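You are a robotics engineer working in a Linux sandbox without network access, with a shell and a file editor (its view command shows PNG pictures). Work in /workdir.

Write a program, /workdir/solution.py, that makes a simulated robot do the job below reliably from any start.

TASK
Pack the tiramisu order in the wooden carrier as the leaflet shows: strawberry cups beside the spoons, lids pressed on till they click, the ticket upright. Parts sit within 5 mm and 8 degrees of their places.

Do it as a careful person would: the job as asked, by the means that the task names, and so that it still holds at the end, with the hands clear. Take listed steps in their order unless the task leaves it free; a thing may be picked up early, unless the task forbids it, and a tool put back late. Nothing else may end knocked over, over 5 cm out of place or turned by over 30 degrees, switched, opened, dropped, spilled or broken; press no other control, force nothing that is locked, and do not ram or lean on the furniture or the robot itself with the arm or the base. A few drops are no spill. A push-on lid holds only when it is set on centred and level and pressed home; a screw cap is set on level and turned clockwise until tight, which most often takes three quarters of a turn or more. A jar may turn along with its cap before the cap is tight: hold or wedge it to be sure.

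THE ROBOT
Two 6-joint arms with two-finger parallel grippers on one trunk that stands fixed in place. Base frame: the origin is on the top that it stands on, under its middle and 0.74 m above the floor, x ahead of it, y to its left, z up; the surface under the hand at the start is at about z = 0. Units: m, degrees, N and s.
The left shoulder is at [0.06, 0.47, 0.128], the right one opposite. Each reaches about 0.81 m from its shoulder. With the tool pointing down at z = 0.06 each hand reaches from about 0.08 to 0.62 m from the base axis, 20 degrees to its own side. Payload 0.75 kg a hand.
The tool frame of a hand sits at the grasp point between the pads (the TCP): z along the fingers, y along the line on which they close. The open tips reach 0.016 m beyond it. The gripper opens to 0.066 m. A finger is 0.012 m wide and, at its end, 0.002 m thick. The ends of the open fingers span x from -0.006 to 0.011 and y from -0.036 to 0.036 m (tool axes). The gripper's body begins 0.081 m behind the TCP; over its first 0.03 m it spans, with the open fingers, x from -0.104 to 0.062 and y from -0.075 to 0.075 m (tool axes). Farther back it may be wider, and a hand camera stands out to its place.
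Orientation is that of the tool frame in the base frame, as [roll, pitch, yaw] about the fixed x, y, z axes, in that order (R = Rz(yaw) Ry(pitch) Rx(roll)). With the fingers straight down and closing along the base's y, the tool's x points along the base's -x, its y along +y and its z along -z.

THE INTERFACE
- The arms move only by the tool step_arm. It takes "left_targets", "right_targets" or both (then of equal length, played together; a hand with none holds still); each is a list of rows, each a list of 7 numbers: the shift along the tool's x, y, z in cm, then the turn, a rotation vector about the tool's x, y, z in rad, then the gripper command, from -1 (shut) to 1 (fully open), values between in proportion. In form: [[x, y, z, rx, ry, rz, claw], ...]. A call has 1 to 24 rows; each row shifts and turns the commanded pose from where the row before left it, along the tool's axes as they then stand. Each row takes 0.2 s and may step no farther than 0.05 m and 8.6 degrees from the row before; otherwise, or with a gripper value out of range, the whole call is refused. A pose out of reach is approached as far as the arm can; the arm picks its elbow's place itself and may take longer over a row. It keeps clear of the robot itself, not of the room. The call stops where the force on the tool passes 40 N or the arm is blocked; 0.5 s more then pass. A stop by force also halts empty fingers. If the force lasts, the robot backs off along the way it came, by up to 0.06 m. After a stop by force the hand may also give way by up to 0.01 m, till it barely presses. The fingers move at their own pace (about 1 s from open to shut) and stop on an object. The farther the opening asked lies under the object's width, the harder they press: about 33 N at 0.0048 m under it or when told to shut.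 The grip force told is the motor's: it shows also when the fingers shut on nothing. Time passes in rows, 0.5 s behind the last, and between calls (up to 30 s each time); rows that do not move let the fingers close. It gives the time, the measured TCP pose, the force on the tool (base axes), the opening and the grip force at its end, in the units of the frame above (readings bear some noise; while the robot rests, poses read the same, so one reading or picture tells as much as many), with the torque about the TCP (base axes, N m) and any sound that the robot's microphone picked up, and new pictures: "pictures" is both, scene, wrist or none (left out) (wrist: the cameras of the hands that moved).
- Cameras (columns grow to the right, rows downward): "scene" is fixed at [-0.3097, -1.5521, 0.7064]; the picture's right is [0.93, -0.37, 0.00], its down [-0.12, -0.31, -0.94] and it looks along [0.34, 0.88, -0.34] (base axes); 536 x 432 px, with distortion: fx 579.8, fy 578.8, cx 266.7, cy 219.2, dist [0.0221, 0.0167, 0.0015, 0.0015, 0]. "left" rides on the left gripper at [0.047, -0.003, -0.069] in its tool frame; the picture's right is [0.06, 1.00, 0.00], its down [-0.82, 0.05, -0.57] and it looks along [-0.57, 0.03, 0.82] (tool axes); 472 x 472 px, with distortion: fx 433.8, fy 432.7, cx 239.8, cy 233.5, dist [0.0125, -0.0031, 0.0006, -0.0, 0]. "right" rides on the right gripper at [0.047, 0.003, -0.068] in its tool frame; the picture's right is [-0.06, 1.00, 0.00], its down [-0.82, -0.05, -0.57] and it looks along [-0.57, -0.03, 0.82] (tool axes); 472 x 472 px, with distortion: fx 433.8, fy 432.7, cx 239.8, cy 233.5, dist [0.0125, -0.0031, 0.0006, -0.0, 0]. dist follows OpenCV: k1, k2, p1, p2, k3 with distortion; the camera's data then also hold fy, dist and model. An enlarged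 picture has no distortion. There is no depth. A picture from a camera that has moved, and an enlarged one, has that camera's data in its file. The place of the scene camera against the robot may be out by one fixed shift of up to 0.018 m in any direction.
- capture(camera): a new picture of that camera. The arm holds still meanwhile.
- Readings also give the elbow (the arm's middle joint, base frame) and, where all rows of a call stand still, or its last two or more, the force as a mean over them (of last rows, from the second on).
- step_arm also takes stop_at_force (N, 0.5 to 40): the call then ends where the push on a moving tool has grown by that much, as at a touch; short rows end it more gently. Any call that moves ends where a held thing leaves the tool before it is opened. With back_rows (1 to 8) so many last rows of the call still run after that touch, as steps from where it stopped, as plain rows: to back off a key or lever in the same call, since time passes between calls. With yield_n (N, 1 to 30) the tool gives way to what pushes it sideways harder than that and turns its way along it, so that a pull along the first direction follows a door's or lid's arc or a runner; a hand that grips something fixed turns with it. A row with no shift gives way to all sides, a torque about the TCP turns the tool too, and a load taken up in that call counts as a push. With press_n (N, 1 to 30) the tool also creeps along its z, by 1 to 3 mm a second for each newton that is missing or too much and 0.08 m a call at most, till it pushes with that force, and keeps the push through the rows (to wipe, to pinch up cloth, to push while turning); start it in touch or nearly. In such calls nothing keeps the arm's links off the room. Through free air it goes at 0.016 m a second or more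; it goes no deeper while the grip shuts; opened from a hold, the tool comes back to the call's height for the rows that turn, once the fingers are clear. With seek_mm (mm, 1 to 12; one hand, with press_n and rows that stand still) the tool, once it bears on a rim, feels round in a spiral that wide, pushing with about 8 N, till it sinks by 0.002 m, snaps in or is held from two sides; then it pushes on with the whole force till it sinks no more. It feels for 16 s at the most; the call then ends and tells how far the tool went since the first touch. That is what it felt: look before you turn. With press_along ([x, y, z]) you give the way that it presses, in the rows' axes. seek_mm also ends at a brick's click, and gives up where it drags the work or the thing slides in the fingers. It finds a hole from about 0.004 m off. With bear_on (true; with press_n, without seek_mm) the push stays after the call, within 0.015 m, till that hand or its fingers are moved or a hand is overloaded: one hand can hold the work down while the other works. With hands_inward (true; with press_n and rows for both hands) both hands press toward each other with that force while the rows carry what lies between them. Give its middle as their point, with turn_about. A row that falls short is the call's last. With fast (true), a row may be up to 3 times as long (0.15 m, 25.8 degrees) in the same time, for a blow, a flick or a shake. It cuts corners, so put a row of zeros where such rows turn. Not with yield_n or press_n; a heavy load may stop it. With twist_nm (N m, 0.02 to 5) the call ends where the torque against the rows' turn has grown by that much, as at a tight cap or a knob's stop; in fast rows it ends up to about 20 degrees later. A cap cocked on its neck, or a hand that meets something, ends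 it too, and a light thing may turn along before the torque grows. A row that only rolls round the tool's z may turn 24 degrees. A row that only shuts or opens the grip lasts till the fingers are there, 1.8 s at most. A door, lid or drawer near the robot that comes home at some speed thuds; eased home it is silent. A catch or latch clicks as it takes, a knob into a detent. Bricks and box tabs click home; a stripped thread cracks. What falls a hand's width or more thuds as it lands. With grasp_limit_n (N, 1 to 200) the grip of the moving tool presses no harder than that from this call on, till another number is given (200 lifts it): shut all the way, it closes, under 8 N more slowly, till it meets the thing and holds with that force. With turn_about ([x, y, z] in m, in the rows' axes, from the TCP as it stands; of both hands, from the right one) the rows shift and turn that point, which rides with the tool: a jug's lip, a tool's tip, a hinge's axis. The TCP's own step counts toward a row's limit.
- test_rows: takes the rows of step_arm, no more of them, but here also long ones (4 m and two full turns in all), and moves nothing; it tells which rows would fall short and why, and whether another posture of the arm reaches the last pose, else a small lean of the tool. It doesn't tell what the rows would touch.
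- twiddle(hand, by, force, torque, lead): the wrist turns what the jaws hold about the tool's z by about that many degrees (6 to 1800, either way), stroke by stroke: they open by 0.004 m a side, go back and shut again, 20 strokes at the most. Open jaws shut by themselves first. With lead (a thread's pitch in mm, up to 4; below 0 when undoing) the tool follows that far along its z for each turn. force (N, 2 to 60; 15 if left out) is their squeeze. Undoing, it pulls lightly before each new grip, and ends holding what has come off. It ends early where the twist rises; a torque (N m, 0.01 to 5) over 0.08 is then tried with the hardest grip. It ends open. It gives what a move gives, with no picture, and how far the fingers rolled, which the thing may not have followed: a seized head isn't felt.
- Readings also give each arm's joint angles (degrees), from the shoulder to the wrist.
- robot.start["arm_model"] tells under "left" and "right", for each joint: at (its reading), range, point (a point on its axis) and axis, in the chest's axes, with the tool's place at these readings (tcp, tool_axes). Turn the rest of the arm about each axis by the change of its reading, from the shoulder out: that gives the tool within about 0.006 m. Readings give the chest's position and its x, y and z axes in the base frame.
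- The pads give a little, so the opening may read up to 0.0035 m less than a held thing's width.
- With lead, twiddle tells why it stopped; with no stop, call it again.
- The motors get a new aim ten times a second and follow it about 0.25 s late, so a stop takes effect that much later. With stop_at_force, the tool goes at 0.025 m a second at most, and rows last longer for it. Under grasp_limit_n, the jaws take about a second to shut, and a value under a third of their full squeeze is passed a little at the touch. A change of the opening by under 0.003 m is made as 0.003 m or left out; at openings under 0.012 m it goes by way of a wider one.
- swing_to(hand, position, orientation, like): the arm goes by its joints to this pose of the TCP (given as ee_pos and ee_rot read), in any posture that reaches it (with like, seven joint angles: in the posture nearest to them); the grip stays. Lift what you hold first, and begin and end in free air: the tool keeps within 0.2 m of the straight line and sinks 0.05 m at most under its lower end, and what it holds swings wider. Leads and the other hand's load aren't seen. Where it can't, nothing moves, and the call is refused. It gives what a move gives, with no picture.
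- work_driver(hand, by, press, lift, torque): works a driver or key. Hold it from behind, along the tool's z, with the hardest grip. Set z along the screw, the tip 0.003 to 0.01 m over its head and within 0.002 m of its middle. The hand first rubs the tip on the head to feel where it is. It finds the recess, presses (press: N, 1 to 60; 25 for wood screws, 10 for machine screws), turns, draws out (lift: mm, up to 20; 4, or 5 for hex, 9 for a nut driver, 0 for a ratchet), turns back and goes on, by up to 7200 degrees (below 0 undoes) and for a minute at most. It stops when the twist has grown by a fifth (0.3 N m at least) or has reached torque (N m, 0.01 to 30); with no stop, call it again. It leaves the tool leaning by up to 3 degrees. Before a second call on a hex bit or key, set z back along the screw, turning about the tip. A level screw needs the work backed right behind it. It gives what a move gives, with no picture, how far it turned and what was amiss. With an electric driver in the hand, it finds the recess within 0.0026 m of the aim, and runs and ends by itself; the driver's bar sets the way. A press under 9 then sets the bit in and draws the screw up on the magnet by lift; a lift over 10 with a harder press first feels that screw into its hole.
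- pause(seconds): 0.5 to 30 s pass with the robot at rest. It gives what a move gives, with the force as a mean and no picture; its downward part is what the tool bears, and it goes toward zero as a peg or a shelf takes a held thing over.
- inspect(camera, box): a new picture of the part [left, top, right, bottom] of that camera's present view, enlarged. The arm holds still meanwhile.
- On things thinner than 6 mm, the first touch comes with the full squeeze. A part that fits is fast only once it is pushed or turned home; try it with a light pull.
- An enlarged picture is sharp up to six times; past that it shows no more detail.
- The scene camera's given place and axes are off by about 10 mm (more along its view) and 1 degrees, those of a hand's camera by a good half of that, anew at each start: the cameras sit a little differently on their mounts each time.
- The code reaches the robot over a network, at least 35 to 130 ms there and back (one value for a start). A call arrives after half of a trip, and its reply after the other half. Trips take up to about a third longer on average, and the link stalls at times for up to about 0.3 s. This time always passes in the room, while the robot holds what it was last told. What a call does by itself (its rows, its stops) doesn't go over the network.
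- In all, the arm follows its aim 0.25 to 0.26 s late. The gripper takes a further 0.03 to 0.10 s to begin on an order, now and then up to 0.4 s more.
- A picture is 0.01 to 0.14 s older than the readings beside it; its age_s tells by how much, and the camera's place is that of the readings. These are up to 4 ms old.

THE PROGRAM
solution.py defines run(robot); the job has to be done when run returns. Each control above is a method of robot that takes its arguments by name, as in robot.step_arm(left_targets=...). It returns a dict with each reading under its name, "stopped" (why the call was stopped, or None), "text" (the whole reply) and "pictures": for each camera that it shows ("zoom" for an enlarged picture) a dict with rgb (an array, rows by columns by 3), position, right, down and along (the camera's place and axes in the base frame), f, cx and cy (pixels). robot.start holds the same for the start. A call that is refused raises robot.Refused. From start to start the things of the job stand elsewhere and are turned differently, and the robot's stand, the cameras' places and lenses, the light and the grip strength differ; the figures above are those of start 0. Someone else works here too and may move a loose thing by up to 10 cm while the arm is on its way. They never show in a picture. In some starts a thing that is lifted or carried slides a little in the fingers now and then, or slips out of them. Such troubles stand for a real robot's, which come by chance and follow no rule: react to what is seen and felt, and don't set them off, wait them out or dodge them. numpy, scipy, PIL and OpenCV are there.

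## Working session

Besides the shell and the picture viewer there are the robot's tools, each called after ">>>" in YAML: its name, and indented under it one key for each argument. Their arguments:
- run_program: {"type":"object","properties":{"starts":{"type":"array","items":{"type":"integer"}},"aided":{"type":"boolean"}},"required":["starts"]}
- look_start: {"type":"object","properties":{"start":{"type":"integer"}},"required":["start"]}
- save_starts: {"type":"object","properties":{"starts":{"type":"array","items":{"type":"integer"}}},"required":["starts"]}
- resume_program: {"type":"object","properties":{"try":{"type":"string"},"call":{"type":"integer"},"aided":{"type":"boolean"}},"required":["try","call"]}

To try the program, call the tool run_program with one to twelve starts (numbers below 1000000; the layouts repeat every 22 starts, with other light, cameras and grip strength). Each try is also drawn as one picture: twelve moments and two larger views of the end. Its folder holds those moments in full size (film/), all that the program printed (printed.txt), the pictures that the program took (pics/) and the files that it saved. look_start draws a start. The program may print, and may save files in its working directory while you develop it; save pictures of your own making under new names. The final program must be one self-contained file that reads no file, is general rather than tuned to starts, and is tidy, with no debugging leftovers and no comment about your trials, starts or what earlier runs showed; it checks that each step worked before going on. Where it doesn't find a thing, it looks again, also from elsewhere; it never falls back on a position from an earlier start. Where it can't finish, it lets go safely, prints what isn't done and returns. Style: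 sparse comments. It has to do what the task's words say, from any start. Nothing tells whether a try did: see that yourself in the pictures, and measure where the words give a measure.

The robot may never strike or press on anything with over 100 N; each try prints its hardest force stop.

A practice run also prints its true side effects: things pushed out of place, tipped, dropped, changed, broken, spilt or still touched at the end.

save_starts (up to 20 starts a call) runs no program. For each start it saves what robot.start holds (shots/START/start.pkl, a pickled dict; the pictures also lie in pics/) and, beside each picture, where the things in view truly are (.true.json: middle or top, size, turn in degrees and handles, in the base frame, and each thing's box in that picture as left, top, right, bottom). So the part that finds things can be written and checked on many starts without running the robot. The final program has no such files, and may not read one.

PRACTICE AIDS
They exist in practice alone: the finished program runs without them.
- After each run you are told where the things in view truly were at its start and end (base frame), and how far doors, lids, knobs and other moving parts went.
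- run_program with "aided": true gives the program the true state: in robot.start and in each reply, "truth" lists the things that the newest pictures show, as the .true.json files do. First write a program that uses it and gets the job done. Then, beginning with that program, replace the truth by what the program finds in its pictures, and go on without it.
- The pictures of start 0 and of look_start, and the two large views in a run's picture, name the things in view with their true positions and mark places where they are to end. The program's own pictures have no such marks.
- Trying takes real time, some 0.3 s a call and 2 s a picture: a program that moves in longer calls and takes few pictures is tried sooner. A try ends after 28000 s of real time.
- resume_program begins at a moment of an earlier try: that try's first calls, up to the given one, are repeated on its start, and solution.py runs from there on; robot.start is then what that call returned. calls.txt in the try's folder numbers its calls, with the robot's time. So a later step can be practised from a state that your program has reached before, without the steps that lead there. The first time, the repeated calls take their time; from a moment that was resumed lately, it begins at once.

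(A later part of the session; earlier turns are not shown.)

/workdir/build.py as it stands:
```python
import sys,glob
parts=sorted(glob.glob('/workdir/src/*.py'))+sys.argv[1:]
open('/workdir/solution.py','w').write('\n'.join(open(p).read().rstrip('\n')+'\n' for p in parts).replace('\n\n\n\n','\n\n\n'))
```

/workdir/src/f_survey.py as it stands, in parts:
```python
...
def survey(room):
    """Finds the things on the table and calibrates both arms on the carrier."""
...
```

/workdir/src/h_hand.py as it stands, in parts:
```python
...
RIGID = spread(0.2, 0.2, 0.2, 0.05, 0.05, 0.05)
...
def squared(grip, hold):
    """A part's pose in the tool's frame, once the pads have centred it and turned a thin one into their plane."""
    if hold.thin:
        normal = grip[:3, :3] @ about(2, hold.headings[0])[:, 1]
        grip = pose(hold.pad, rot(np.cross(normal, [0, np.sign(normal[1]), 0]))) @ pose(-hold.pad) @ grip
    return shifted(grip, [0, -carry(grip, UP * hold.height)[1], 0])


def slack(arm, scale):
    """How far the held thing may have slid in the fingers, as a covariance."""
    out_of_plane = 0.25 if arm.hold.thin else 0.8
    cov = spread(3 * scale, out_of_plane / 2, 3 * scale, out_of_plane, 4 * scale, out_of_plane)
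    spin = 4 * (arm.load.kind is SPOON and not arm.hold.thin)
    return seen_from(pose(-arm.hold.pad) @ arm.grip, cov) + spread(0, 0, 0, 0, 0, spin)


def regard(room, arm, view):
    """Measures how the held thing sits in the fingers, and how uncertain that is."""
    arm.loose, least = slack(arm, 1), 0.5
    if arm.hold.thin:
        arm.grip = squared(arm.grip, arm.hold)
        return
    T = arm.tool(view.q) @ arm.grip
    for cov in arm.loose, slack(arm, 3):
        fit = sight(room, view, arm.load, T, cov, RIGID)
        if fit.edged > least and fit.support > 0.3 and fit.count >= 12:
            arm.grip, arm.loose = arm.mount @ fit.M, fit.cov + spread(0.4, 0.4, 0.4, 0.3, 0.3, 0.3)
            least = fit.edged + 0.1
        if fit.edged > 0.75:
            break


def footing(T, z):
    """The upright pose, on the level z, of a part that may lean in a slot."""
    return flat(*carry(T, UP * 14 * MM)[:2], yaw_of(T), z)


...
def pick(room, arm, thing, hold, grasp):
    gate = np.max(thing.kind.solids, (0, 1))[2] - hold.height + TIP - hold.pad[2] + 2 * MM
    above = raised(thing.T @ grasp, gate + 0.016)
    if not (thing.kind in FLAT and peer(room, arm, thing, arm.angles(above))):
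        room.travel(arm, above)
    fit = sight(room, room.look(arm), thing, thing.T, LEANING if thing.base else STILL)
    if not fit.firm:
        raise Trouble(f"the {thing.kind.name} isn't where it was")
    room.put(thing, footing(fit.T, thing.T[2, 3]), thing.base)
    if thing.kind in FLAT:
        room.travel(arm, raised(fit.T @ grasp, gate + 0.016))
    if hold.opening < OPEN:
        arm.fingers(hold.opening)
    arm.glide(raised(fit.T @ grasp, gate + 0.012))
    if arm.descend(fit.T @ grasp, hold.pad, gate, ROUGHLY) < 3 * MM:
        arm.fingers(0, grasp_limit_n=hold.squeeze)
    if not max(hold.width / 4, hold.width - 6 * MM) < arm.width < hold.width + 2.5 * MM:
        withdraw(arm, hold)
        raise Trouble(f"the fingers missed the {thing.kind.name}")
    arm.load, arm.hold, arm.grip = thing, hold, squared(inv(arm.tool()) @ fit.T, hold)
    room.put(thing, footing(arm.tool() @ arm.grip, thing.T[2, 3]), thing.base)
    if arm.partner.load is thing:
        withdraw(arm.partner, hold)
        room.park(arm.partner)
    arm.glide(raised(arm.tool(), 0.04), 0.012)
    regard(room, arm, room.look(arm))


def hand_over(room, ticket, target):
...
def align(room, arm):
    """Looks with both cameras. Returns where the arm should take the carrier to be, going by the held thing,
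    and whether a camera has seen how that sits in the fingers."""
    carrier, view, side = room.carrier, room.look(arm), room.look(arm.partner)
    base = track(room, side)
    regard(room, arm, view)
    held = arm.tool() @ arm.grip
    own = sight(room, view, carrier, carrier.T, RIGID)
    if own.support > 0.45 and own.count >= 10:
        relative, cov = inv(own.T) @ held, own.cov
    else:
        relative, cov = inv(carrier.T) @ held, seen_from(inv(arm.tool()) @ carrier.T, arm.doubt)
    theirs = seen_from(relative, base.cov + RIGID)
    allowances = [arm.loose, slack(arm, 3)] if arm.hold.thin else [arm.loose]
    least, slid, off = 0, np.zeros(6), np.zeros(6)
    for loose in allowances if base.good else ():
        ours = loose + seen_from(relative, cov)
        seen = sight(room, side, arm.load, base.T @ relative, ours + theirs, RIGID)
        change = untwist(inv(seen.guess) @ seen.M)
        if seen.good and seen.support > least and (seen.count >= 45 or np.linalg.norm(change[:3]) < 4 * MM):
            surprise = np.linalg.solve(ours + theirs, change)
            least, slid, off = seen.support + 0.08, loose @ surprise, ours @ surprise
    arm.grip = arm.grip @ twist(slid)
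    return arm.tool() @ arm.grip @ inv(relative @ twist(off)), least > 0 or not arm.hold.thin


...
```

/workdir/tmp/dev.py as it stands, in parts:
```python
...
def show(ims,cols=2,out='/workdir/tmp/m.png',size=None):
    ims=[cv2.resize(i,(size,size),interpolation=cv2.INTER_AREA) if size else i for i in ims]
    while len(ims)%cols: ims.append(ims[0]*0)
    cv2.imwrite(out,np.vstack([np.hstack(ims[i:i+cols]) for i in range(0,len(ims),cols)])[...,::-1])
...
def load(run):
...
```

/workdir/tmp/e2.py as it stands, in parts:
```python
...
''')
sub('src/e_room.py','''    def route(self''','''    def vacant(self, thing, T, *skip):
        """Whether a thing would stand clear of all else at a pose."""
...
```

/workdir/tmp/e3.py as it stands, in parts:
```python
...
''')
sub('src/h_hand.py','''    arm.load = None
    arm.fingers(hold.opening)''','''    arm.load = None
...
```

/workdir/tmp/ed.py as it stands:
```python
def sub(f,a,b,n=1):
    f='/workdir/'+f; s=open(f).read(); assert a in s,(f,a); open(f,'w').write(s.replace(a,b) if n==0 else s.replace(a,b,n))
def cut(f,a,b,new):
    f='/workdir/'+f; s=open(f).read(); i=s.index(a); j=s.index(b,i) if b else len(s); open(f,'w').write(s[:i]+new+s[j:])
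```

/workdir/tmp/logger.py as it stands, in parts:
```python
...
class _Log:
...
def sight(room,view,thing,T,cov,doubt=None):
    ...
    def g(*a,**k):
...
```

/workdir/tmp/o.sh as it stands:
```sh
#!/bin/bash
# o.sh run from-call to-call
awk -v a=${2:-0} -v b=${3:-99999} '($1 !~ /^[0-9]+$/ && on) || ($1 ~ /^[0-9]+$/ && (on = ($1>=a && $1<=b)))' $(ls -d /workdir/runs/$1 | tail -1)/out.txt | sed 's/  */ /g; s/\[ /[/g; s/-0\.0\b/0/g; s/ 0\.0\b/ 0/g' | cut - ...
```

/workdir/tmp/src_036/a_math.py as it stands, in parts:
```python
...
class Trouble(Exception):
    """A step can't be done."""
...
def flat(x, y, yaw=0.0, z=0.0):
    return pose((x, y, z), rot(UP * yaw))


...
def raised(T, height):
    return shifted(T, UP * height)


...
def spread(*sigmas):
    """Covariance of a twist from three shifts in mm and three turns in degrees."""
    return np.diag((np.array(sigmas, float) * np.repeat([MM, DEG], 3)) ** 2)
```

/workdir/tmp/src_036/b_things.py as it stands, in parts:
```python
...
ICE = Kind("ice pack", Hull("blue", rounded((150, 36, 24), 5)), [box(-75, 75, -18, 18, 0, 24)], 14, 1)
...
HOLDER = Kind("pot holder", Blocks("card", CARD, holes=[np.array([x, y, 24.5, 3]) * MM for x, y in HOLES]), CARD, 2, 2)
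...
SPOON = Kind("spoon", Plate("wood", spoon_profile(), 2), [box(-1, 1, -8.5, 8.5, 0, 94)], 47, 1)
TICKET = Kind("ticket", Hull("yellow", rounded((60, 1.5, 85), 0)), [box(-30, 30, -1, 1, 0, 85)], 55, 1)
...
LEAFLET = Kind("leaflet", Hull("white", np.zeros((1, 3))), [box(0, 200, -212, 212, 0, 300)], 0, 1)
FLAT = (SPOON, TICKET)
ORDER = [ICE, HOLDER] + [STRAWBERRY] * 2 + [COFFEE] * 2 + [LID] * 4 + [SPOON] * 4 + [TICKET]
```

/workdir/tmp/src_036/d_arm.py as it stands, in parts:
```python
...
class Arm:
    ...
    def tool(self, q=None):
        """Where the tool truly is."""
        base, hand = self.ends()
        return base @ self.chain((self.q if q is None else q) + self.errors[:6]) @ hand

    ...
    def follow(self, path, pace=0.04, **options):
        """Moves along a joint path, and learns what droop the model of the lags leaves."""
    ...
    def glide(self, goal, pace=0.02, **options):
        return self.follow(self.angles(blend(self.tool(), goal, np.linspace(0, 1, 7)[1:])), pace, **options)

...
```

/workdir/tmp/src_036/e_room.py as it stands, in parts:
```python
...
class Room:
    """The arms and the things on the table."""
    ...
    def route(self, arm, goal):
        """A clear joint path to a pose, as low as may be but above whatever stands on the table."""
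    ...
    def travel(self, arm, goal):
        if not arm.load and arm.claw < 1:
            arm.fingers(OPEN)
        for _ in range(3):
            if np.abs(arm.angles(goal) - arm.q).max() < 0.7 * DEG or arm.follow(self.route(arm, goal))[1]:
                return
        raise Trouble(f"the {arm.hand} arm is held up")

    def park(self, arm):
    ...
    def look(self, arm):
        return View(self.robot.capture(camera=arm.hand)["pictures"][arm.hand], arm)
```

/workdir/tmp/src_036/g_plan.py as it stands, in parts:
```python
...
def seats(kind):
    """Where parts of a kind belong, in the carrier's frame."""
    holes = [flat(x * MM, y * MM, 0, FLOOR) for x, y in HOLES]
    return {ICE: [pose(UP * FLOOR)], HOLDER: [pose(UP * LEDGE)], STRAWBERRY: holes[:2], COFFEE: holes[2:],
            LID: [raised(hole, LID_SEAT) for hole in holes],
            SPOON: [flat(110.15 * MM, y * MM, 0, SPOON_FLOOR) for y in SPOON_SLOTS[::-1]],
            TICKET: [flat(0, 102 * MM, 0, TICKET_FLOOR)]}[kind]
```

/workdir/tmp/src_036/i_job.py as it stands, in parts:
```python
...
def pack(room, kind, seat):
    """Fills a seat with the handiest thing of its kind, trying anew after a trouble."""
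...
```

```bash
cd /workdir && python3 - <<'E'
import sys; sys.path.insert(0,'tmp')
from ed import *
sub('src/b_things.py',"FLAT = (SPOON, TICKET)\n","FLAT, LONG = (SPOON, TICKET), (ICE, HOLDER)\n")
cut('src/h_hand.py',"def regard(","def footing(",'''def regard(room, arm, view):
    """Measures how the held thing sits in the fingers, and how uncertain that is; False if that doesn't show."""
    arm.loose, least = slack(arm, 1), 0.5
    if arm.hold.thin:
        arm.grip = squared(arm.grip, arm.hold)
        return False
    T = arm.tool(view.q) @ arm.grip
    for cov in arm.loose, slack(arm, 3):
        fit = sight(room, view, arm.load, T, cov, RIGID)
        merit = min(fit.edged, fit.pinned + 0.1) if arm.load.kind in LONG else fit.edged
        if merit > least and fit.support > 0.3 and fit.count >= 12:
            arm.grip, arm.loose = arm.mount @ fit.M, fit.cov + spread(0.4, 0.4, 0.4, 0.3, 0.3, 0.3)
            least = merit + 0.1
        if merit > 0.75:
            break
    return least > 0.5


''')
sub('src/h_hand.py',"""    arm.glide(raised(arm.tool(), 0.04), 0.012)
    regard(room, arm, room.look(arm))
""","""    arm.glide(raised(arm.tool(), 0.04), 0.012)
    if not regard(room, arm, room.look(arm)) and thing.kind in LONG:
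        raise Trouble(f"the {thing.kind.name} isn't held by its middle")
""")
sub('src/h_hand.py',"""    regard(room, arm, view)
    held = arm.tool() @ arm.grip
""","""    known = regard(room, arm, view)
    held = arm.tool() @ arm.grip
""")
sub('src/h_hand.py',"allowances = [arm.loose, slack(arm, 3)] if arm.hold.thin else [arm.loose]","allowances = [arm.loose] if known else [arm.loose, slack(arm, 3)]")
sub('src/h_hand.py',"least > 0 or not arm.hold.thin","known or least > 0")
sub('src/e_room.py',"""arm.follow(self.route(arm, goal))[1]:
                return
""","""arm.follow(self.route(arm, goal))[1]:
                return
            arm.glide(raised(arm.tool(), 0.04))
""")
E
cat > tmp/t_slide.py <<'E'
_pick0=pick; _n={}
def pick(room,arm,thing,hold,grasp):
    k=thing.kind; _n[k]=_n.get(k,0)+1; g=globals(); s0=g['sight']; sg=1 if room.carrier.T[1,3]>0.03 else -1
    if _n[k]==1: thing.T=thing.T@flat(sg*(0.022 if k is ICE else 0.03),0)
    if _n[k]==2:
        def s(*a,**kw):
            g['sight']=s0; f=s0(*a,**kw); f.M=f.M@flat(sg*(0.04 if k is ICE else -0.024),0); return f
        g['sight']=s
    if _n[k]==3:
        def s(*a,**kw):
            g['sight']=s0; f=s0(*a,**kw); f.M=f.M@flat(-sg*0.012,0); return f
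        g['sight']=s
    return _pick0(room,arm,thing,hold,grasp)
def run(robot):
    room=Room(robot); survey(room)
    for k in ICE,HOLDER: pack(room,k,seats(k)[0])
E
python3 build.py tmp/t_slide.py tmp/logger.py; python3 tmp/undef.py
```

```text
undefined set()
used once ['__getattr__']
long [1966, 1970, 1984, 1988, 1989, 1991, 2000, 2010, 2015, 2019]
```

>>> run_program:
  starts: [78,83,81,86]
  aided: true

```text
start 78: the program ran to its end; ended at 103 s after 50 calls; force stops 0; side effects: none; picture: runs/037_start78/film.png
truly, at the start (base frame, m): wooden dessert carrier middle [0.308, 0.069, 0.02], turned -98.0 degrees; ice pack middle [0.393, 0.576, 0.012], turned 10.0 degrees; card pot holder middle [0.291, 0.362, 0.029], turned -95.0 degrees; coffee tiramisu cup middle [0.11, -0.005, 0.03], turned 3.0 degrees; coffee tiramisu cup middle [0.476, -0.049, 0.03], turned -150.0 degrees; strawberry tiramisu cup middle [0.273, -0.267, 0.03], turned 6.0 degrees; wooden dessert spoon middle [0.503, 0.465, 0.053], turned -90.0 degrees; wooden dessert spoon middle [0.503, 0.425, 0.053], turned -90.0 degrees; wooden dessert spoon middle [0.497, 0.385, 0.053], turned -90.0 degrees; wooden dessert spoon middle [0.503, 0.345, 0.053], turned -90.0 degrees; order ticket middle [0.502, 0.265, 0.049], turned -90.0 degrees; domed lid middle [0.198, -0.424, 0.008], turned -161.0 degrees; domed lid middle [0.407, -0.374, 0.008], turned -81.0 degrees; domed lid middle [0.435, -0.183, 0.008], turned -82.0 degrees; domed lid middle [0.499, -0.292, 0.008], turned -82.0 degrees; leaflet middle [0.639, -0.02, 0.133], turned -90.0 degrees
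truly, at the end (base frame, m): wooden dessert carrier middle [0.308, 0.069, 0.02], turned -98.0 degrees; ice pack middle [0.393, 0.576, 0.012], turned 10.0 degrees; card pot holder middle [0.291, 0.362, 0.029], turned -95.0 degrees; coffee tiramisu cup middle [0.11, -0.005, 0.03], turned 3.0 degrees; strawberry tiramisu cup middle [0.236, -0.111, 0.03], turned -73.0 degrees; coffee tiramisu cup middle [0.476, -0.049, 0.03], turned -150.0 degrees; strawberry tiramisu cup middle [0.273, -0.267, 0.03], turned 6.0 degrees; wooden dessert spoon middle [0.497, 0.385, 0.053], turned -90.0 degrees; wooden dessert spoon middle [0.503, 0.345, 0.053], turned -90.0 degrees; order ticket middle [0.502, 0.265, 0.049], turned -90.0 degrees; domed lid middle [0.198, -0.424, 0.008], turned -161.0 degrees; domed lid middle [0.407, -0.374, 0.008], turned -81.0 degrees; domed lid middle [0.435, -0.183, 0.008], turned -82.0 degrees; domed lid middle [0.499, -0.292, 0.008], turned -82.0 degrees; bread tray middle [0.255, -0.81, 0.015], turned -90.0 degrees
tion.py", line 2017, in g
    try: r=f(*a,**k)
           ~^^^^^^^^
  File "solution.py", line 1942, in pick
    k=thing.kind; _n[k]=_n.get(k,0)+1; g=globals(); s0=g['sight']; sg=1 if room.carrier.T[1,3]>0.03 else -1
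                        ^^^^^^
AttributeError: 'str' object has no attribute 'get'

start 83: the program ran to its end; ended at 94 s after 49 calls; force stops 0; side effects: none; picture: runs/037_start83/film.png
truly, at the start (base frame, m): wooden dessert carrier middle [0.411, -0.024, 0.02], turned -94.0 degrees; ice pack middle [0.255, 0.421, 0.012], turned 89.0 degrees; card pot holder middle [0.227, 0.228, 0.029], turned -176.0 degrees; coffee tiramisu cup middle [0.224, -0.178, 0.03], turned 129.0 degrees; strawberry tiramisu cup middle [0.242, -0.302, 0.03], turned 100.0 degrees; coffee tiramisu cup middle [0.362, -0.227, 0.03], turned 48.0 degrees; strawberry tiramisu cup middle [0.338, -0.334, 0.03], turned 41.0 degrees; wooden dessert spoon middle [0.502, 0.365, 0.053], turned -90.0 degrees; wooden dessert spoon middle [0.502, 0.325, 0.053], turned -90.0 degrees; wooden dessert spoon middle [0.497, 0.285, 0.053], turned -90.0 degrees; wooden dessert spoon middle [0.503, 0.245, 0.053], turned -90.0 degrees; order ticket middle [0.502, 0.165, 0.049], turned -90.0 degrees; domed lid middle [0.155, -0.271, 0.008], turned -99.0 degrees; domed lid middle [0.209, -0.432, 0.008], turned -71.0 degrees; domed lid middle [0.449, -0.216, 0.008], turned -107.0 degrees; domed lid middle [0.434, -0.369, 0.008], turned -124.0 degrees
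truly, at the end (base frame, m): wooden dessert carrier middle [0.411, -0.024, 0.02], turned -94.0 degrees; ice pack middle [0.255, 0.421, 0.012], turned 89.0 degrees; card pot holder middle [0.227, 0.228, 0.029], turned -176.0 degrees; coffee tiramisu cup middle [0.224, -0.178, 0.03], turned 129.0 degrees; strawberry tiramisu cup middle [0.242, -0.302, 0.03], turned 100.0 degrees; coffee tiramisu cup middle [0.298, -0.182, 0.03], turned 51.0 degrees; strawberry tiramisu cup middle [0.338, -0.334, 0.03], turned 41.0 degrees; wooden dessert spoon middle [0.502, 0.365, 0.053], turned -90.0 degrees; wooden dessert spoon middle [0.502, 0.325, 0.053], turned -90.0 degrees; wooden dessert spoon middle [0.497, 0.285, 0.053], turned -90.0 degrees; wooden dessert spoon middle [0.503, 0.245, 0.053], turned -90.0 degrees; order ticket middle [0.502, 0.165, 0.049], turned -90.0 degrees; domed lid middle [0.155, -0.271, 0.008], turned -99.0 degrees; domed lid middle [0.209, -0.432, 0.008], turned -71.0 degrees; domed lid middle [0.449, -0.216, 0.008], turned -107.0 degrees; domed lid middle [0.434, -0.369, 0.008], turned -124.0 degrees
tion.py", line 2017, in g
    try: r=f(*a,**k)
           ~^^^^^^^^
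  File "solution.py", line 1942, in pick
    k=thing.kind; _n[k]=_n.get(k,0)+1; g=globals(); s0=g['sight']; sg=1 if room.carrier.T[1,3]>0.03 else -1
                        ^^^^^^
AttributeError: 'str' object has no attribute 'get'

start 81: the program ran to its end; ended at 98 s after 49 calls; force stops 0; side effects: none; picture: runs/037_start81/film.png
truly, at the start (base frame, m): wooden dessert carrier middle [0.377, 0.056, 0.02], turned 79.0 degrees; ice pack middle [0.415, 0.505, 0.012], turned 118.0 degrees; card pot holder middle [0.305, 0.306, 0.029], turned -97.0 degrees; coffee tiramisu cup middle [0.203, -0.064, 0.03], turned -59.0 degrees; strawberry tiramisu cup middle [0.184, -0.16, 0.03], turned -98.0 degrees; coffee tiramisu cup middle [0.334, -0.136, 0.03], turned -26.0 degrees; strawberry tiramisu cup middle [0.341, -0.237, 0.03], turned 51.0 degrees; wooden dessert spoon middle [0.502, 0.465, 0.053], turned -90.0 degrees; wooden dessert spoon middle [0.502, 0.425, 0.053], turned -90.0 degrees; wooden dessert spoon middle [0.497, 0.385, 0.053], turned -90.0 degrees; wooden dessert spoon middle [0.502, 0.345, 0.053], turned -90.0 degrees; order ticket middle [0.501, 0.265, 0.049], turned -90.0 degrees; domed lid middle [0.173, -0.31, 0.008], turned 5.0 degrees; domed lid middle [0.391, -0.391, 0.008], turned 150.0 degrees; domed lid middle [0.455, -0.132, 0.008], turned 76.0 degrees; domed lid middle [0.461, -0.256, 0.008], turned -62.0 degrees
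truly, at the end (base frame, m): wooden dessert carrier middle [0.377, 0.056, 0.02], turned 79.0 degrees; ice pack middle [0.415, 0.505, 0.012], turned 118.0 degrees; card pot holder middle [0.305, 0.306, 0.029], turned -97.0 degrees; coffee tiramisu cup middle [0.203, -0.064, 0.03], turned -59.0 degrees; strawberry tiramisu cup middle [0.184, -0.16, 0.03], turned -98.0 degrees; coffee tiramisu cup middle [0.334, -0.136, 0.03], turned -26.0 degrees; strawberry tiramisu cup middle [0.341, -0.237, 0.03], turned 51.0 degrees; wooden dessert spoon middle [0.502, 0.465, 0.053], turned -90.0 degrees; wooden dessert spoon middle [0.502, 0.425, 0.053], turned -90.0 degrees; wooden dessert spoon middle [0.497, 0.385, 0.053], turned -90.0 degrees; order ticket middle [0.501, 0.265, 0.049], turned -90.0 degrees; domed lid middle [0.173, -0.31, 0.008], turned 5.0 degrees; domed lid middle [0.391, -0.391, 0.008], turned 150.0 degrees; domed lid middle [0.455, -0.132, 0.008], turned 76.0 degrees; domed lid middle [0.461, -0.256, 0.008], turned -62.0 degrees; bread tray middle [0.255, -0.81, 0.015], turned -90.0 degrees
tion.py", line 2017, in g
    try: r=f(*a,**k)
           ~^^^^^^^^
  File "solution.py", line 1942, in pick
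    k=thing.kind; _n[k]=_n.get(k,0)+1; g=globals(); s0=g['sight']; sg=1 if room.carrier.T[1,3]>0.03 else -1
                        ^^^^^^
AttributeError: 'str' object has no attribute 'get'

start 86: the program ran to its end; ended at 105 s after 50 calls; force stops 0; side effects: none; picture: runs/037_start86/film.png
truly, at the start (base frame, m): wooden dessert carrier middle [0.26, -0.026, 0.02], turned -93.0 degrees; ice pack middle [0.262, 0.482, 0.012], turned -151.0 degrees; card pot holder middle [0.262, 0.243, 0.029], turned -116.0 degrees; coffee tiramisu cup middle [0.043, -0.136, 0.03], turned -123.0 degrees; coffee tiramisu cup middle [0.312, -0.194, 0.03], turned -12.0 degrees; strawberry tiramisu cup middle [0.19, -0.201, 0.03], turned 121.0 degrees; wooden dessert spoon middle [0.452, 0.415, 0.053], turned -90.0 degrees; wooden dessert spoon middle [0.452, 0.375, 0.053], turned -90.0 degrees; wooden dessert spoon middle [0.447, 0.335, 0.053], turned -90.0 degrees; wooden dessert spoon middle [0.453, 0.295, 0.053], turned -90.0 degrees; order ticket middle [0.452, 0.215, 0.049], turned -90.0 degrees; domed lid middle [0.274, -0.341, 0.008], turned -175.0 degrees; domed lid middle [0.38, -0.454, 0.008], turned 85.0 degrees; domed lid middle [0.401, -0.243, 0.008], turned -128.0 degrees; domed lid middle [0.49, -0.372, 0.008], turned -79.0 degrees; leaflet middle [0.568, -0.067, 0.133], turned -86.0 degrees
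truly, at the end (base frame, m): wooden dessert carrier middle [0.26, -0.026, 0.02], turned -93.0 degrees; ice pack middle [0.262, 0.482, 0.012], turned -151.0 degrees; card pot holder middle [0.262, 0.243, 0.029], turned -116.0 degrees; coffee tiramisu cup middle [0.043, -0.136, 0.03], turned -123.0 degrees; strawberry tiramisu cup middle [0.145, -0.294, 0.03], turned -60.0 degrees; coffee tiramisu cup middle [0.312, -0.194, 0.03], turned -12.0 degrees; strawberry tiramisu cup middle [0.19, -0.201, 0.03], turned 121.0 degrees; wooden dessert spoon middle [0.452, 0.415, 0.053], turned -90.0 degrees; wooden dessert spoon middle [0.452, 0.375, 0.053], turned -90.0 degrees; wooden dessert spoon middle [0.447, 0.335, 0.053], turned -90.0 degrees; wooden dessert spoon middle [0.453, 0.295, 0.053], turned -90.0 degrees; order ticket middle [0.452, 0.215, 0.049], turned -90.0 degrees; domed lid middle [0.274, -0.341, 0.008], turned -175.0 degrees; domed lid middle [0.38, -0.454, 0.008], turned 85.0 degrees; domed lid middle [0.401, -0.243, 0.008], turned -128.0 degrees; domed lid middle [0.49, -0.372, 0.008], turned -79.0 degrees
tion.py", line 2017, in g
    try: r=f(*a,**k)
           ~^^^^^^^^
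  File "solution.py", line 1942, in pick
    k=thing.kind; _n[k]=_n.get(k,0)+1; g=globals(); s0=g['sight']; sg=1 if room.carrier.T[1,3]>0.03 else -1
                        ^^^^^^
AttributeError: 'str' object has no attribute 'get'
```

```bash
cd /workdir && sed -i 's/_n\b/_cnt/g' tmp/t_slide.py && cat tmp/t_slide.py | head -4 && python3 build.py tmp/t_slide.py tmp/logger.py
```

```text
_pick0=pick; _cnt={}
def pick(room,arm,thing,hold,grasp):
    k=thing.kind; _cnt[k]=_cnt.get(k,0)+1; g=globals(); s0=g['sight']; sg=1 if room.carrier.T[1,3]>0.03 else -1
    if _cnt[k]==1: thing.T=thing.T@flat(sg*(0.022 if k is ICE else 0.03),0)
```

>>> run_program:
  starts: [78,83,81,86]
  aided: true

```text
start 78: the program ran to its end; ended at 414 s after 279 calls; force stops 0; side effects: none; picture: runs/038_start78/film.png
truly, at the start (base frame, m): wooden dessert carrier middle [0.308, 0.069, 0.02], turned -98.0 degrees; ice pack middle [0.393, 0.576, 0.012], turned 10.0 degrees; card pot holder middle [0.291, 0.362, 0.029], turned -95.0 degrees; coffee tiramisu cup middle [0.11, -0.005, 0.03], turned 3.0 degrees; coffee tiramisu cup middle [0.476, -0.049, 0.03], turned -150.0 degrees; strawberry tiramisu cup middle [0.273, -0.267, 0.03], turned 6.0 degrees; wooden dessert spoon middle [0.503, 0.465, 0.053], turned -90.0 degrees; wooden dessert spoon middle [0.503, 0.425, 0.053], turned -90.0 degrees; wooden dessert spoon middle [0.497, 0.385, 0.053], turned -90.0 degrees; wooden dessert spoon middle [0.503, 0.345, 0.053], turned -90.0 degrees; order ticket middle [0.502, 0.265, 0.049], turned -90.0 degrees; domed lid middle [0.198, -0.424, 0.008], turned -161.0 degrees; domed lid middle [0.407, -0.374, 0.008], turned -81.0 degrees; domed lid middle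 [0.435, -0.183, 0.008], turned -82.0 degrees; domed lid middle [0.499, -0.292, 0.008], turned -82.0 degrees; leaflet middle [0.639, -0.02, 0.133], turned -90.0 degrees
truly, at the end (base frame, m): wooden dessert carrier middle [0.308, 0.069, 0.02], turned -98.0 degrees; ice pack middle [0.303, 0.079, 0.017], turned 83.0 degrees; card pot holder middle [0.303, 0.08, 0.06], turned 82.0 degrees; coffee tiramisu cup middle [0.11, -0.005, 0.03], turned 3.0 degrees; coffee tiramisu cup middle [0.476, -0.049, 0.03], turned -150.0 degrees; wooden dessert spoon middle [0.503, 0.465, 0.053], turned -90.0 degrees; wooden dessert spoon middle [0.503, 0.425, 0.053], turned -90.0 degrees; wooden dessert spoon middle [0.497, 0.385, 0.053], turned -90.0 degrees; wooden dessert spoon middle [0.503, 0.345, 0.053], turned -90.0 degrees; order ticket middle [0.502, 0.265, 0.049], turned -90.0 degrees; domed lid middle [0.198, -0.424, 0.008], turned -161.0 degrees; domed lid middle [0.407, -0.374, 0.008], turned -81.0 degrees; domed lid middle [0.435, -0.183, 0.008], turned -82.0 degrees; domed lid middle [0.499, -0.292, 0.008], turned -82.0 degrees; leaflet middle [0.639, -0.02, 0.133], turned -90.0 degrees; bread tray middle [0.255, -0.81, 0.015], turned -90.0 degrees

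start 83: the program ran to its end; ended at 233 s after 163 calls; force stops 1, the hardest at 54 N; side effects: ice pack is still touched; picture: runs/038_start83/film.png
truly, at the start (base frame, m): wooden dessert carrier middle [0.411, -0.024, 0.02], turned -94.0 degrees; ice pack middle [0.255, 0.421, 0.012], turned 89.0 degrees; card pot holder middle [0.227, 0.228, 0.029], turned -176.0 degrees; coffee tiramisu cup middle [0.224, -0.178, 0.03], turned 129.0 degrees; strawberry tiramisu cup middle [0.242, -0.302, 0.03], turned 100.0 degrees; coffee tiramisu cup middle [0.362, -0.227, 0.03], turned 48.0 degrees; strawberry tiramisu cup middle [0.338, -0.334, 0.03], turned 41.0 degrees; wooden dessert spoon middle [0.502, 0.365, 0.053], turned -90.0 degrees; wooden dessert spoon middle [0.502, 0.325, 0.053], turned -90.0 degrees; wooden dessert spoon middle [0.497, 0.285, 0.053], turned -90.0 degrees; wooden dessert spoon middle [0.503, 0.245, 0.053], turned -90.0 degrees; order ticket middle [0.502, 0.165, 0.049], turned -90.0 degrees; domed lid middle [0.155, -0.271, 0.008], turned -99.0 degrees; domed lid middle [0.209, -0.432, 0.008], turned -71.0 degrees; domed lid middle [0.449, -0.216, 0.008], turned -107.0 degrees; domed lid middle [0.434, -0.369, 0.008], turned -124.0 degrees
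truly, at the end (base frame, m): wooden dessert carrier middle [0.317, 0.092, 0.02], turned -87.0 degrees; ice pack middle [0.276, 0.103, 0.025], turned 93.0 degrees; card pot holder middle [0.209, 0.286, 0.029], turned -177.0 degrees; coffee tiramisu cup middle [0.224, -0.178, 0.03], turned 129.0 degrees; strawberry tiramisu cup middle [0.242, -0.302, 0.03], turned 100.0 degrees; coffee tiramisu cup middle [0.362, -0.227, 0.03], turned 48.0 degrees; strawberry tiramisu cup middle [0.338, -0.334, 0.03], turned 41.0 degrees; wooden dessert spoon middle [0.502, 0.365, 0.053], turned -90.0 degrees; wooden dessert spoon middle [0.502, 0.325, 0.053], turned -90.0 degrees; wooden dessert spoon middle [0.497, 0.285, 0.053], turned -90.0 degrees; wooden dessert spoon middle [0.503, 0.245, 0.053], turned -90.0 degrees; order ticket middle [0.502, 0.165, 0.049], turned -90.0 degrees; domed lid middle [0.155, -0.271, 0.008], turned -99.0 degrees; domed lid middle [0.209, -0.432, 0.008], turned -71.0 degrees; domed lid middle [0.449, -0.216, 0.008], turned -107.0 degrees; domed lid middle [0.434, -0.369, 0.008], turned -124.0 degrees
reply, whole = self.send(commands + commands[-1:], **options)
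                   ~~~~~~~~~^^^^^^^^^^^^^^^^^^^^^^^^^^^^^^^^^^^^^
  File "solution.py", line 728, in send
    raise Trouble(f"a move of the {self.hand} arm was refused") from refusal
<run_path>.Trouble: a move of the left arm was refused

start 81: the program ran to its end; ended at 283 s after 178 calls; force stops 0; side effects: none; picture: runs/038_start81/film.png
truly, at the start (base frame, m): wooden dessert carrier middle [0.377, 0.056, 0.02], turned 79.0 degrees; ice pack middle [0.415, 0.505, 0.012], turned 118.0 degrees; card pot holder middle [0.305, 0.306, 0.029], turned -97.0 degrees; coffee tiramisu cup middle [0.203, -0.064, 0.03], turned -59.0 degrees; strawberry tiramisu cup middle [0.184, -0.16, 0.03], turned -98.0 degrees; coffee tiramisu cup middle [0.334, -0.136, 0.03], turned -26.0 degrees; strawberry tiramisu cup middle [0.341, -0.237, 0.03], turned 51.0 degrees; wooden dessert spoon middle [0.502, 0.465, 0.053], turned -90.0 degrees; wooden dessert spoon middle [0.502, 0.425, 0.053], turned -90.0 degrees; wooden dessert spoon middle [0.497, 0.385, 0.053], turned -90.0 degrees; wooden dessert spoon middle [0.502, 0.345, 0.053], turned -90.0 degrees; order ticket middle [0.501, 0.265, 0.049], turned -90.0 degrees; domed lid middle [0.173, -0.31, 0.008], turned 5.0 degrees; domed lid middle [0.391, -0.391, 0.008], turned 150.0 degrees; domed lid middle [0.455, -0.132, 0.008], turned 76.0 degrees; domed lid middle [0.461, -0.256, 0.008], turned -62.0 degrees
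truly, at the end (base frame, m): wooden dessert carrier middle [0.377, 0.056, 0.02], turned 79.0 degrees; ice pack middle [0.382, 0.045, 0.017], turned -101.0 degrees; card pot holder middle [0.384, 0.046, 0.06], turned 79.0 degrees; coffee tiramisu cup middle [0.203, -0.064, 0.03], turned -59.0 degrees; strawberry tiramisu cup middle [0.184, -0.16, 0.03], turned -98.0 degrees; coffee tiramisu cup middle [0.334, -0.136, 0.03], turned -26.0 degrees; strawberry tiramisu cup middle [0.341, -0.237, 0.03], turned 51.0 degrees; wooden dessert spoon middle [0.502, 0.465, 0.053], turned -90.0 degrees; wooden dessert spoon middle [0.502, 0.425, 0.053], turned -90.0 degrees; wooden dessert spoon middle [0.497, 0.385, 0.053], turned -90.0 degrees; wooden dessert spoon middle [0.502, 0.345, 0.053], turned -90.0 degrees; order ticket middle [0.501, 0.265, 0.049], turned -90.0 degrees; domed lid middle [0.173, -0.31, 0.008], turned 5.0 degrees; domed lid middle [0.391, -0.391, 0.008], turned 150.0 degrees; domed lid middle [0.455, -0.132, 0.008], turned 76.0 degrees; domed lid middle [0.461, -0.256, 0.008], turned -62.0 degrees

start 86: the program ran to its end; ended at 301 s after 223 calls; force stops 0; side effects: ice pack is still touched; picture: runs/038_start86/film.png
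truly, at the start (base frame, m): wooden dessert carrier middle [0.26, -0.026, 0.02], turned -93.0 degrees; ice pack middle [0.262, 0.482, 0.012], turned -151.0 degrees; card pot holder middle [0.262, 0.243, 0.029], turned -116.0 degrees; coffee tiramisu cup middle [0.043, -0.136, 0.03], turned -123.0 degrees; coffee tiramisu cup middle [0.312, -0.194, 0.03], turned -12.0 degrees; strawberry tiramisu cup middle [0.19, -0.201, 0.03], turned 121.0 degrees; wooden dessert spoon middle [0.452, 0.415, 0.053], turned -90.0 degrees; wooden dessert spoon middle [0.452, 0.375, 0.053], turned -90.0 degrees; wooden dessert spoon middle [0.447, 0.335, 0.053], turned -90.0 degrees; wooden dessert spoon middle [0.453, 0.295, 0.053], turned -90.0 degrees; order ticket middle [0.452, 0.215, 0.049], turned -90.0 degrees; domed lid middle [0.274, -0.341, 0.008], turned -175.0 degrees; domed lid middle [0.38, -0.454, 0.008], turned 85.0 degrees; domed lid middle [0.401, -0.243, 0.008], turned -128.0 degrees; domed lid middle [0.49, -0.372, 0.008], turned -79.0 degrees; leaflet middle [0.568, -0.067, 0.133], turned -86.0 degrees
truly, at the end (base frame, m): wooden dessert carrier middle [0.26, -0.026, 0.02], turned -93.0 degrees; ice pack middle [0.254, 0.007, 0.04], turned -93.0 degrees; card pot holder middle [0.262, 0.243, 0.029], turned -116.0 degrees; coffee tiramisu cup middle [0.043, -0.136, 0.03], turned -123.0 degrees; coffee tiramisu cup middle [0.312, -0.194, 0.03], turned -12.0 degrees; strawberry tiramisu cup middle [0.19, -0.201, 0.03], turned 121.0 degrees; wooden dessert spoon middle [0.452, 0.415, 0.053], turned -90.0 degrees; wooden dessert spoon middle [0.452, 0.375, 0.053], turned -90.0 degrees; wooden dessert spoon middle [0.447, 0.335, 0.053], turned -90.0 degrees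; wooden dessert spoon middle [0.453, 0.295, 0.053], turned -90.0 degrees; order ticket middle [0.452, 0.215, 0.049], turned -90.0 degrees; domed lid middle [0.274, -0.341, 0.008], turned -175.0 degrees; domed lid middle [0.38, -0.454, 0.008], turned 85.0 degrees; domed lid middle [0.401, -0.243, 0.008], turned -128.0 degrees; domed lid middle [0.49, -0.372, 0.008], turned -79.0 degrees; leaflet middle [0.568, -0.067, 0.133], turned -86.0 degrees
n put_back
    target = thing.T @ best_turn(room, arm, thing.T)
                       ~~~~~~~~~^^^^^^^^^^^^^^^^^^^^
  File "solution.py", line 1444, in best_turn
    raise Blocked(f"the {thing.kind.name} can't be brought to its place")
<run_path>.Blocked: the ice pack can't be brought to its place
```

```bash
cd /workdir && W=250 bash tmp/o.sh 038_start83 45 200 | grep -v "BAD 0.[0-2]" | head -70; tail -30 runs/038_start83/out.txt | cut -c1-200
```

```text
 47 86 carrier [0.4 0] -94.51462074278909 []
 47 86 pack ice pack 
 47 86 search ice pack
 49 95 fit#205 l ice pa OK 1.00/1.00 96 [-0.2 0.1 0.9 -0.1 0.1 0] tru [6.5 -3.6 0.9] y-1 t0
 49 95 search -> True
 49 95 pick left ice pack tilt 16 w36
 51 99 fit#206 l ice pa OK 0.69/0.73 38 [1.5 1.1 1.4 0 -0.1 0] tru [4.8 -24.1 1.4] y-1 t0
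 60 108 descend gate 14: 25.1/0.7 17.4/0.7 14.5/0.6 12.3/0.5 9.7/0.7 7.7/0.8 4.2/0.6 0.7/0.7!3 [-0.4 0.1 -0.3]
 61 110 shut 35.3 F 18.0
 63 112 fit#207 l ice pa BAD 0.36/0.44 16 [3.2 0 -2.7 -0.1 -5.8 -0.1] tru [4.1 -21.6 -1.1] y-1 t1
 63 112 fit#208 l ice pa BAD 0.30/0.43 13 [5.5 -0.1 -1.8 -0.1 -5.6 -0.1] tru [4.2 -19.2 -0.2] y-1 t1
 63 112 pick TROUBLE the ice pack isn't held by its middle
 63 112 recover 
 63 112 put_back left
 66 119 fit#209 l ice pa BAD 0.43/0.48 19 [0.7 0.1 0.2 0 -3.3 -0.4] tru [6.2 17.8 1.9] y1 t1
 66 119 fit#210 l ice pa BAD 0.58/0.58 25 [9.8 -0.1 0.4 -0.1 -5.0 0.3] tru [5.7 9.0 2.1] y1 t1
 74 128 descend gate 5: 16.8/0.8 12.6/0.4 9.1/0.9 8.5/0.4 6.1/1.1 3.8/0.5 2.6/0.2!4 2.5/0.3!11 [0.1 0.1 0]
 77 132 search carrier
 81 140 fit#211 r carrie OK 0.97/0.97 319 [-0.2 0.2 -0.2 0.1 -0.1 0] tru [2.0 -5.3 -0.2] y-1 t0
 81 140 search -> True
 81 140 search ice pack
 84 147 fit#212 l ice pa OK 0.67/0.67 64 [-0.1 -1.0 1.3 -0.1 0.1 -0.9] tru [6.6 17.8 -0.7] y-180 t1
 84 147 fit#213 l ice pa OK 0.95/0.95 91 [0.4 2.3 2.1 -0.1 0.3 -0.7] tru [5.4 -3.6 0.1] y-180 t1
 84 147 search -> True
 84 147 pick left ice pack tilt -16 w36
 86 150 fit#214 l ice pa OK 1.00/1.00 66 [-1.3 1.0 2.9 0 0.4 -0.2] tru [4.3 -4.7 0.9] y-180 t1
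 97 162 descend gate 14: 24.2/2.3!-4 22.2/1.8 19.9/1.2 17.6/0.6 15.6/0.8 12.5/0.9 10.1/0.8 7.6/0.5 4.5/0.1 0.1/0.6 [0.0 0 -0.1]
 98 164 shut 35.7 F 17.6
 100 166 fit#215 l ice pa BAD 0.53/0.53 24 [-0.2 0 -0.4 0 0.6 -0.2] tru [2.5 -45.1 1.3] y180 t1
 100 166 fit#216 l ice pa BAD 0.53/0.53 24 [-0.2 0 -0.4 0 0.6 -0.2] tru [2.5 -45.1 1.3] y180 t1
 104 177 fit#217 r carrie OK 0.89/0.89 101 [0.4 -0.4 0.2 0 0 0] tru [1.5 -5.7 0.3] y-1 t0
 107 179 fit#218 r carrie OK 0.87/0.87 92 [0.3 0.1 0.1 0 -0.1 0] tru [1.9 -5.8 0.1] y-1 t0
 107 179 fit#219 l ice pa BAD 0.53/0.53 24 [0.1 0 -0.1 0 -0.4 0.1] tru [4.4 37.5 -0.6] y180 t0
 107 179 fit#220 l ice pa BAD 0.56/0.56 25 [0.2 0 -0.1 0 -0.4 0.1] tru [4.4 37.4 -0.7] y180 t0
 107 179 fit#221 l carrie BAD 1.00/1.00 11 [-1.0 0.1 0.7 0.1 0.1 0.1] tru [2.0 -4.6 0.7] y-0 t0
 107 179 fit#222 r ice pa BAD 0.33/0.33 30 [1.0 0.7 0.5 -0.1 -0.1 -0.1] tru [5.0 35.5 -0.7] y180 t0
 120 193 descend gate 8: 52.6/2.7 44.1/1.0 36.5/0.5 30.8/0.8 24.0/1.6 16.9/1.2 13.1/0.5 10.1/0.5 9.6/0.8 7.7/0.4 7.6/0.2 7.7/0.5 7.9/1.8!3 7.8/2.4!4 [0.4 0.5 -0.1]
 121 194 lower -> False
 123 194 fit#223 r carrie OK 0.78/0.78 74 [0.5 0.2 0.1 0.1 0 0] tru [2.0 -5.1 0.1] y-1 t0
 123 194 fit#224 r carrie OK 0.79/0.79 75 [0.5 0.2 0.1 0.1 0 0] tru [2.0 -5.1 0.1] y-1 t0
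 123 194 fit#225 r carrie OK 0.79/0.79 75 [0.5 0.2 0.1 0.1 0 0] tru [2.0 -5.1 0.1] y-1 t0
 123 194 fit#227 l ice pa BAD 0.42/0.52 21 [6.5 0 1.5 0.1 -15.3 0.2] tru [4.4 34.0 -11.0] y179 t16
 123 194 fit#229 r ice pa BAD 0.36/0.43 33 [-0.4 0.5 0.7 -0.1 -0.4 0.1] tru [5.0 34.2 -10.4] y179 t16
 135 207 descend gate 8: 15.4/5.1!-4 20.8/2.9 15.7/2.7 13.3/0.7 12.7/1.1 11.8/0.5 12.0/1.2 11.1/0.8 11.6/0.6 8.6/1.0 8.7/0.5 8.3/1.3 8.2/0.7!6 [0.7 0.7 -0.3]
 136 208 lower -> False
 138 208 fit#230 r carrie OK 0.93/0.93 75 [0.3 -0.1 0.1 0 0 0.1] tru [1.8 -5.0 0.2] y-0 t0
 138 208 fit#232 l ice pa BAD 0.43/0.43 20 [5.4 -0.1 2.1 0 -15.2 0.1] tru [4.2 33.2 -12.3] y179 t16
 138 208 fit#233 l carrie OK 1.00/1.00 24 [-0.4 -0.1 0.3 0.1 0 0.1] tru [1.7 -4.5 0.3] y-0 t0
 138 208 fit#235 r ice pa BAD 0.46/0.46 44 [13.2 -0.1 -13.8 0 -6.9 0] tru [2.6 24.1 -29.0] y179 t16
 141 213 fit#236 r carrie OK 0.78/0.78 127 [0.9 0.2 0.2 0.1 0 0] tru [1.9 -5.8 0.2] y-1 t0
 141 213 fit#237 r carrie OK 0.78/0.78 127 [1.0 0.2 0.2 0.1 0 0] tru [1.9 -5.8 0.2] y-1 t0
 141 213 fit#238 r carrie OK 0.78/0.78 127 [1.0 0.2 0.2 0.1 0 0] tru [1.9 -5.8 0.3] y-1 t0
 144 215 fit#239 r carrie OK 0.71/0.72 100 [0.5 -0.3 0.3 0 0 0.1] tru [1.6 -5.7 0.3] y-0 t0
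 144 215 fit#240 r carrie OK 0.71/0.72 100 [0.5 -0.3 0.3 0 0 0.1] tru [1.6 -5.8 0.3] y-0 t0
 144 215 fit#241 r carrie OK 0.71/0.72 100 [0.5 -0.3 0.3 0 0 0.1] tru [1.6 -5.8 0.3] y-0 t0
 144 215 fit#243 l ice pa BAD 0.50/0.59 22 [8.2 0 3.1 0 -14.9 0.1] tru [4.5 30.5 -9.2] y179 t15
 144 215 fit#244 l carrie BAD 1.00/1.00 9 [-0.8 0.1 0.7 0 0.1 0] tru [1.9 -4.7 0.7] y-0 t0
 144 215 fit#246 r ice pa BAD 0.44/0.53 40 [39.3 -1.9 6.7 -0.2 -17.8 -0.6] tru [0.5 -0.2 -5.4] y179 t15
 147 220 fit#247 r carrie OK 0.86/0.86 129 [0.0 0.1 0.1 0.1 0 0.1] tru [1.8 -5.5 0.2] y-0 t0
 150 222 fit#248 r carrie OK 0.86/0.86 124 [0.1 0.1 0.1 0.1 0 0] tru [1.8 -5.5 0.2] y-0 t0
 150 222 fit#250 l ice pa BAD 0.51/0.60 23 [6.7 0 2.6 0 -15.0 0.1] tru [3.9 32.4 -9.0] y179 t14
 150 222 fit#251 l carrie OK 1.00/1.00 23 [-1.1 -0.6 1.1 0 0.1 0] tru [1.3 -4.3 1.1] y-0 t0
 153 226 descend gate 8: 36.2/8.9!-6 15.7/7.3!-7 15.8/15.2!6 4.5/47.9!19 [7.7 3.8 0.3]
 155 226 fit#253 r carrie OK 0.86/0.86 128 [-0.2 -0.2 0.3 0 0 0.1] tru [1.6 -5.3 0.3] y-0 t0
 155 226 fit#254 l ice pa BAD 0.30/0.30 9 [-0.3 0.1 0 0 1.0 0] tru [4.6 32.7 -1.6] y179 t4
 155 226 fit#255 l ice pa BAD 0.54/0.64 21 [0.1 0 1.7 0 7.9 -0.1] tru [4.3 31.1 0.2] y180 t4
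 155 226 fit#256 l carrie BAD 1.00/1.00 18 [-0.7 -0.5 0.6 0.1 0.1 0.1] tru [1.3 -4.7 0.6] y-0 t0
 155 226 fit#257 r ice pa OK 0.72/0.72 46 [0.5 0.1 0.4 0.3 0 0.2] tru [4.7 30.0 0.3] y180 t4
 156 229 lower -> False
 158 229 fit#259 r carrie OK 0.84/0.84 92 [8.2 -5.2 0.2 0 0 1.7] tru [2.3 -6.0 0.2] y-1 t0
           ~^^^^^^^^
  File "solution.py", line 1906, in pack
    recover(room, seat, trouble)
    ~~~~~~~^^^^^^^^^^^^^^^^^^^^^
  File "solution.py", line 2017, in g
    try: r=f(*a,**k)
           ~^^^^^^^^
  File "solution.py", line 1865, in recover
    put_back(room, arm)
    ~~~~~~~~^^^^^^^^^^^
  File "solution.py", line 2017, in g
    try: r=f(*a,**k)
           ~^^^^^^^^
  File "solution.py", line 1731, in put_back
    approach(room, arm, target @ inv(arm.grip), 0.05)
    ~~~~~~~~^^^^^^^^^^^^^^^^^^^^^^^^^^^^^^^^^^^^^^^^^
  File "solution.py", line 1688, in approach
    room.travel(arm, poses[np.argmax(arm.strain(arm.angles(poses)) < 0.85)])
    ~~~~~~~~~~~^^^^^^^^^^^^^^^^^^^^^^^^^^^^^^^^^^^^^^^^^^^^^^^^^^^^^^^^^^^^^
  File "solution.py", line 1066, in travel
    if np.abs(arm.angles(goal) - arm.q).max() < 0.7 * DEG or arm.follow(self.route(arm, goal))[1]:
                                                             ~~~~~~~~~~^^^^^^^^^^^^^^^^^^^^^^^
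  File "solution.py", line 767, in follow
    reply, whole = self.send(commands + commands[-1:], **options)
                   ~~~~~~~~~^^^^^^^^^^^^^^^^^^^^^^^^^^^^^^^^^^^^^
  File "solution.py", line 728, in send
    raise Trouble(f"a move of the {self.hand} arm was refused") from refusal
<run_path>.Trouble: a move of the left arm was refused

 162   233 end, real 247 s
```

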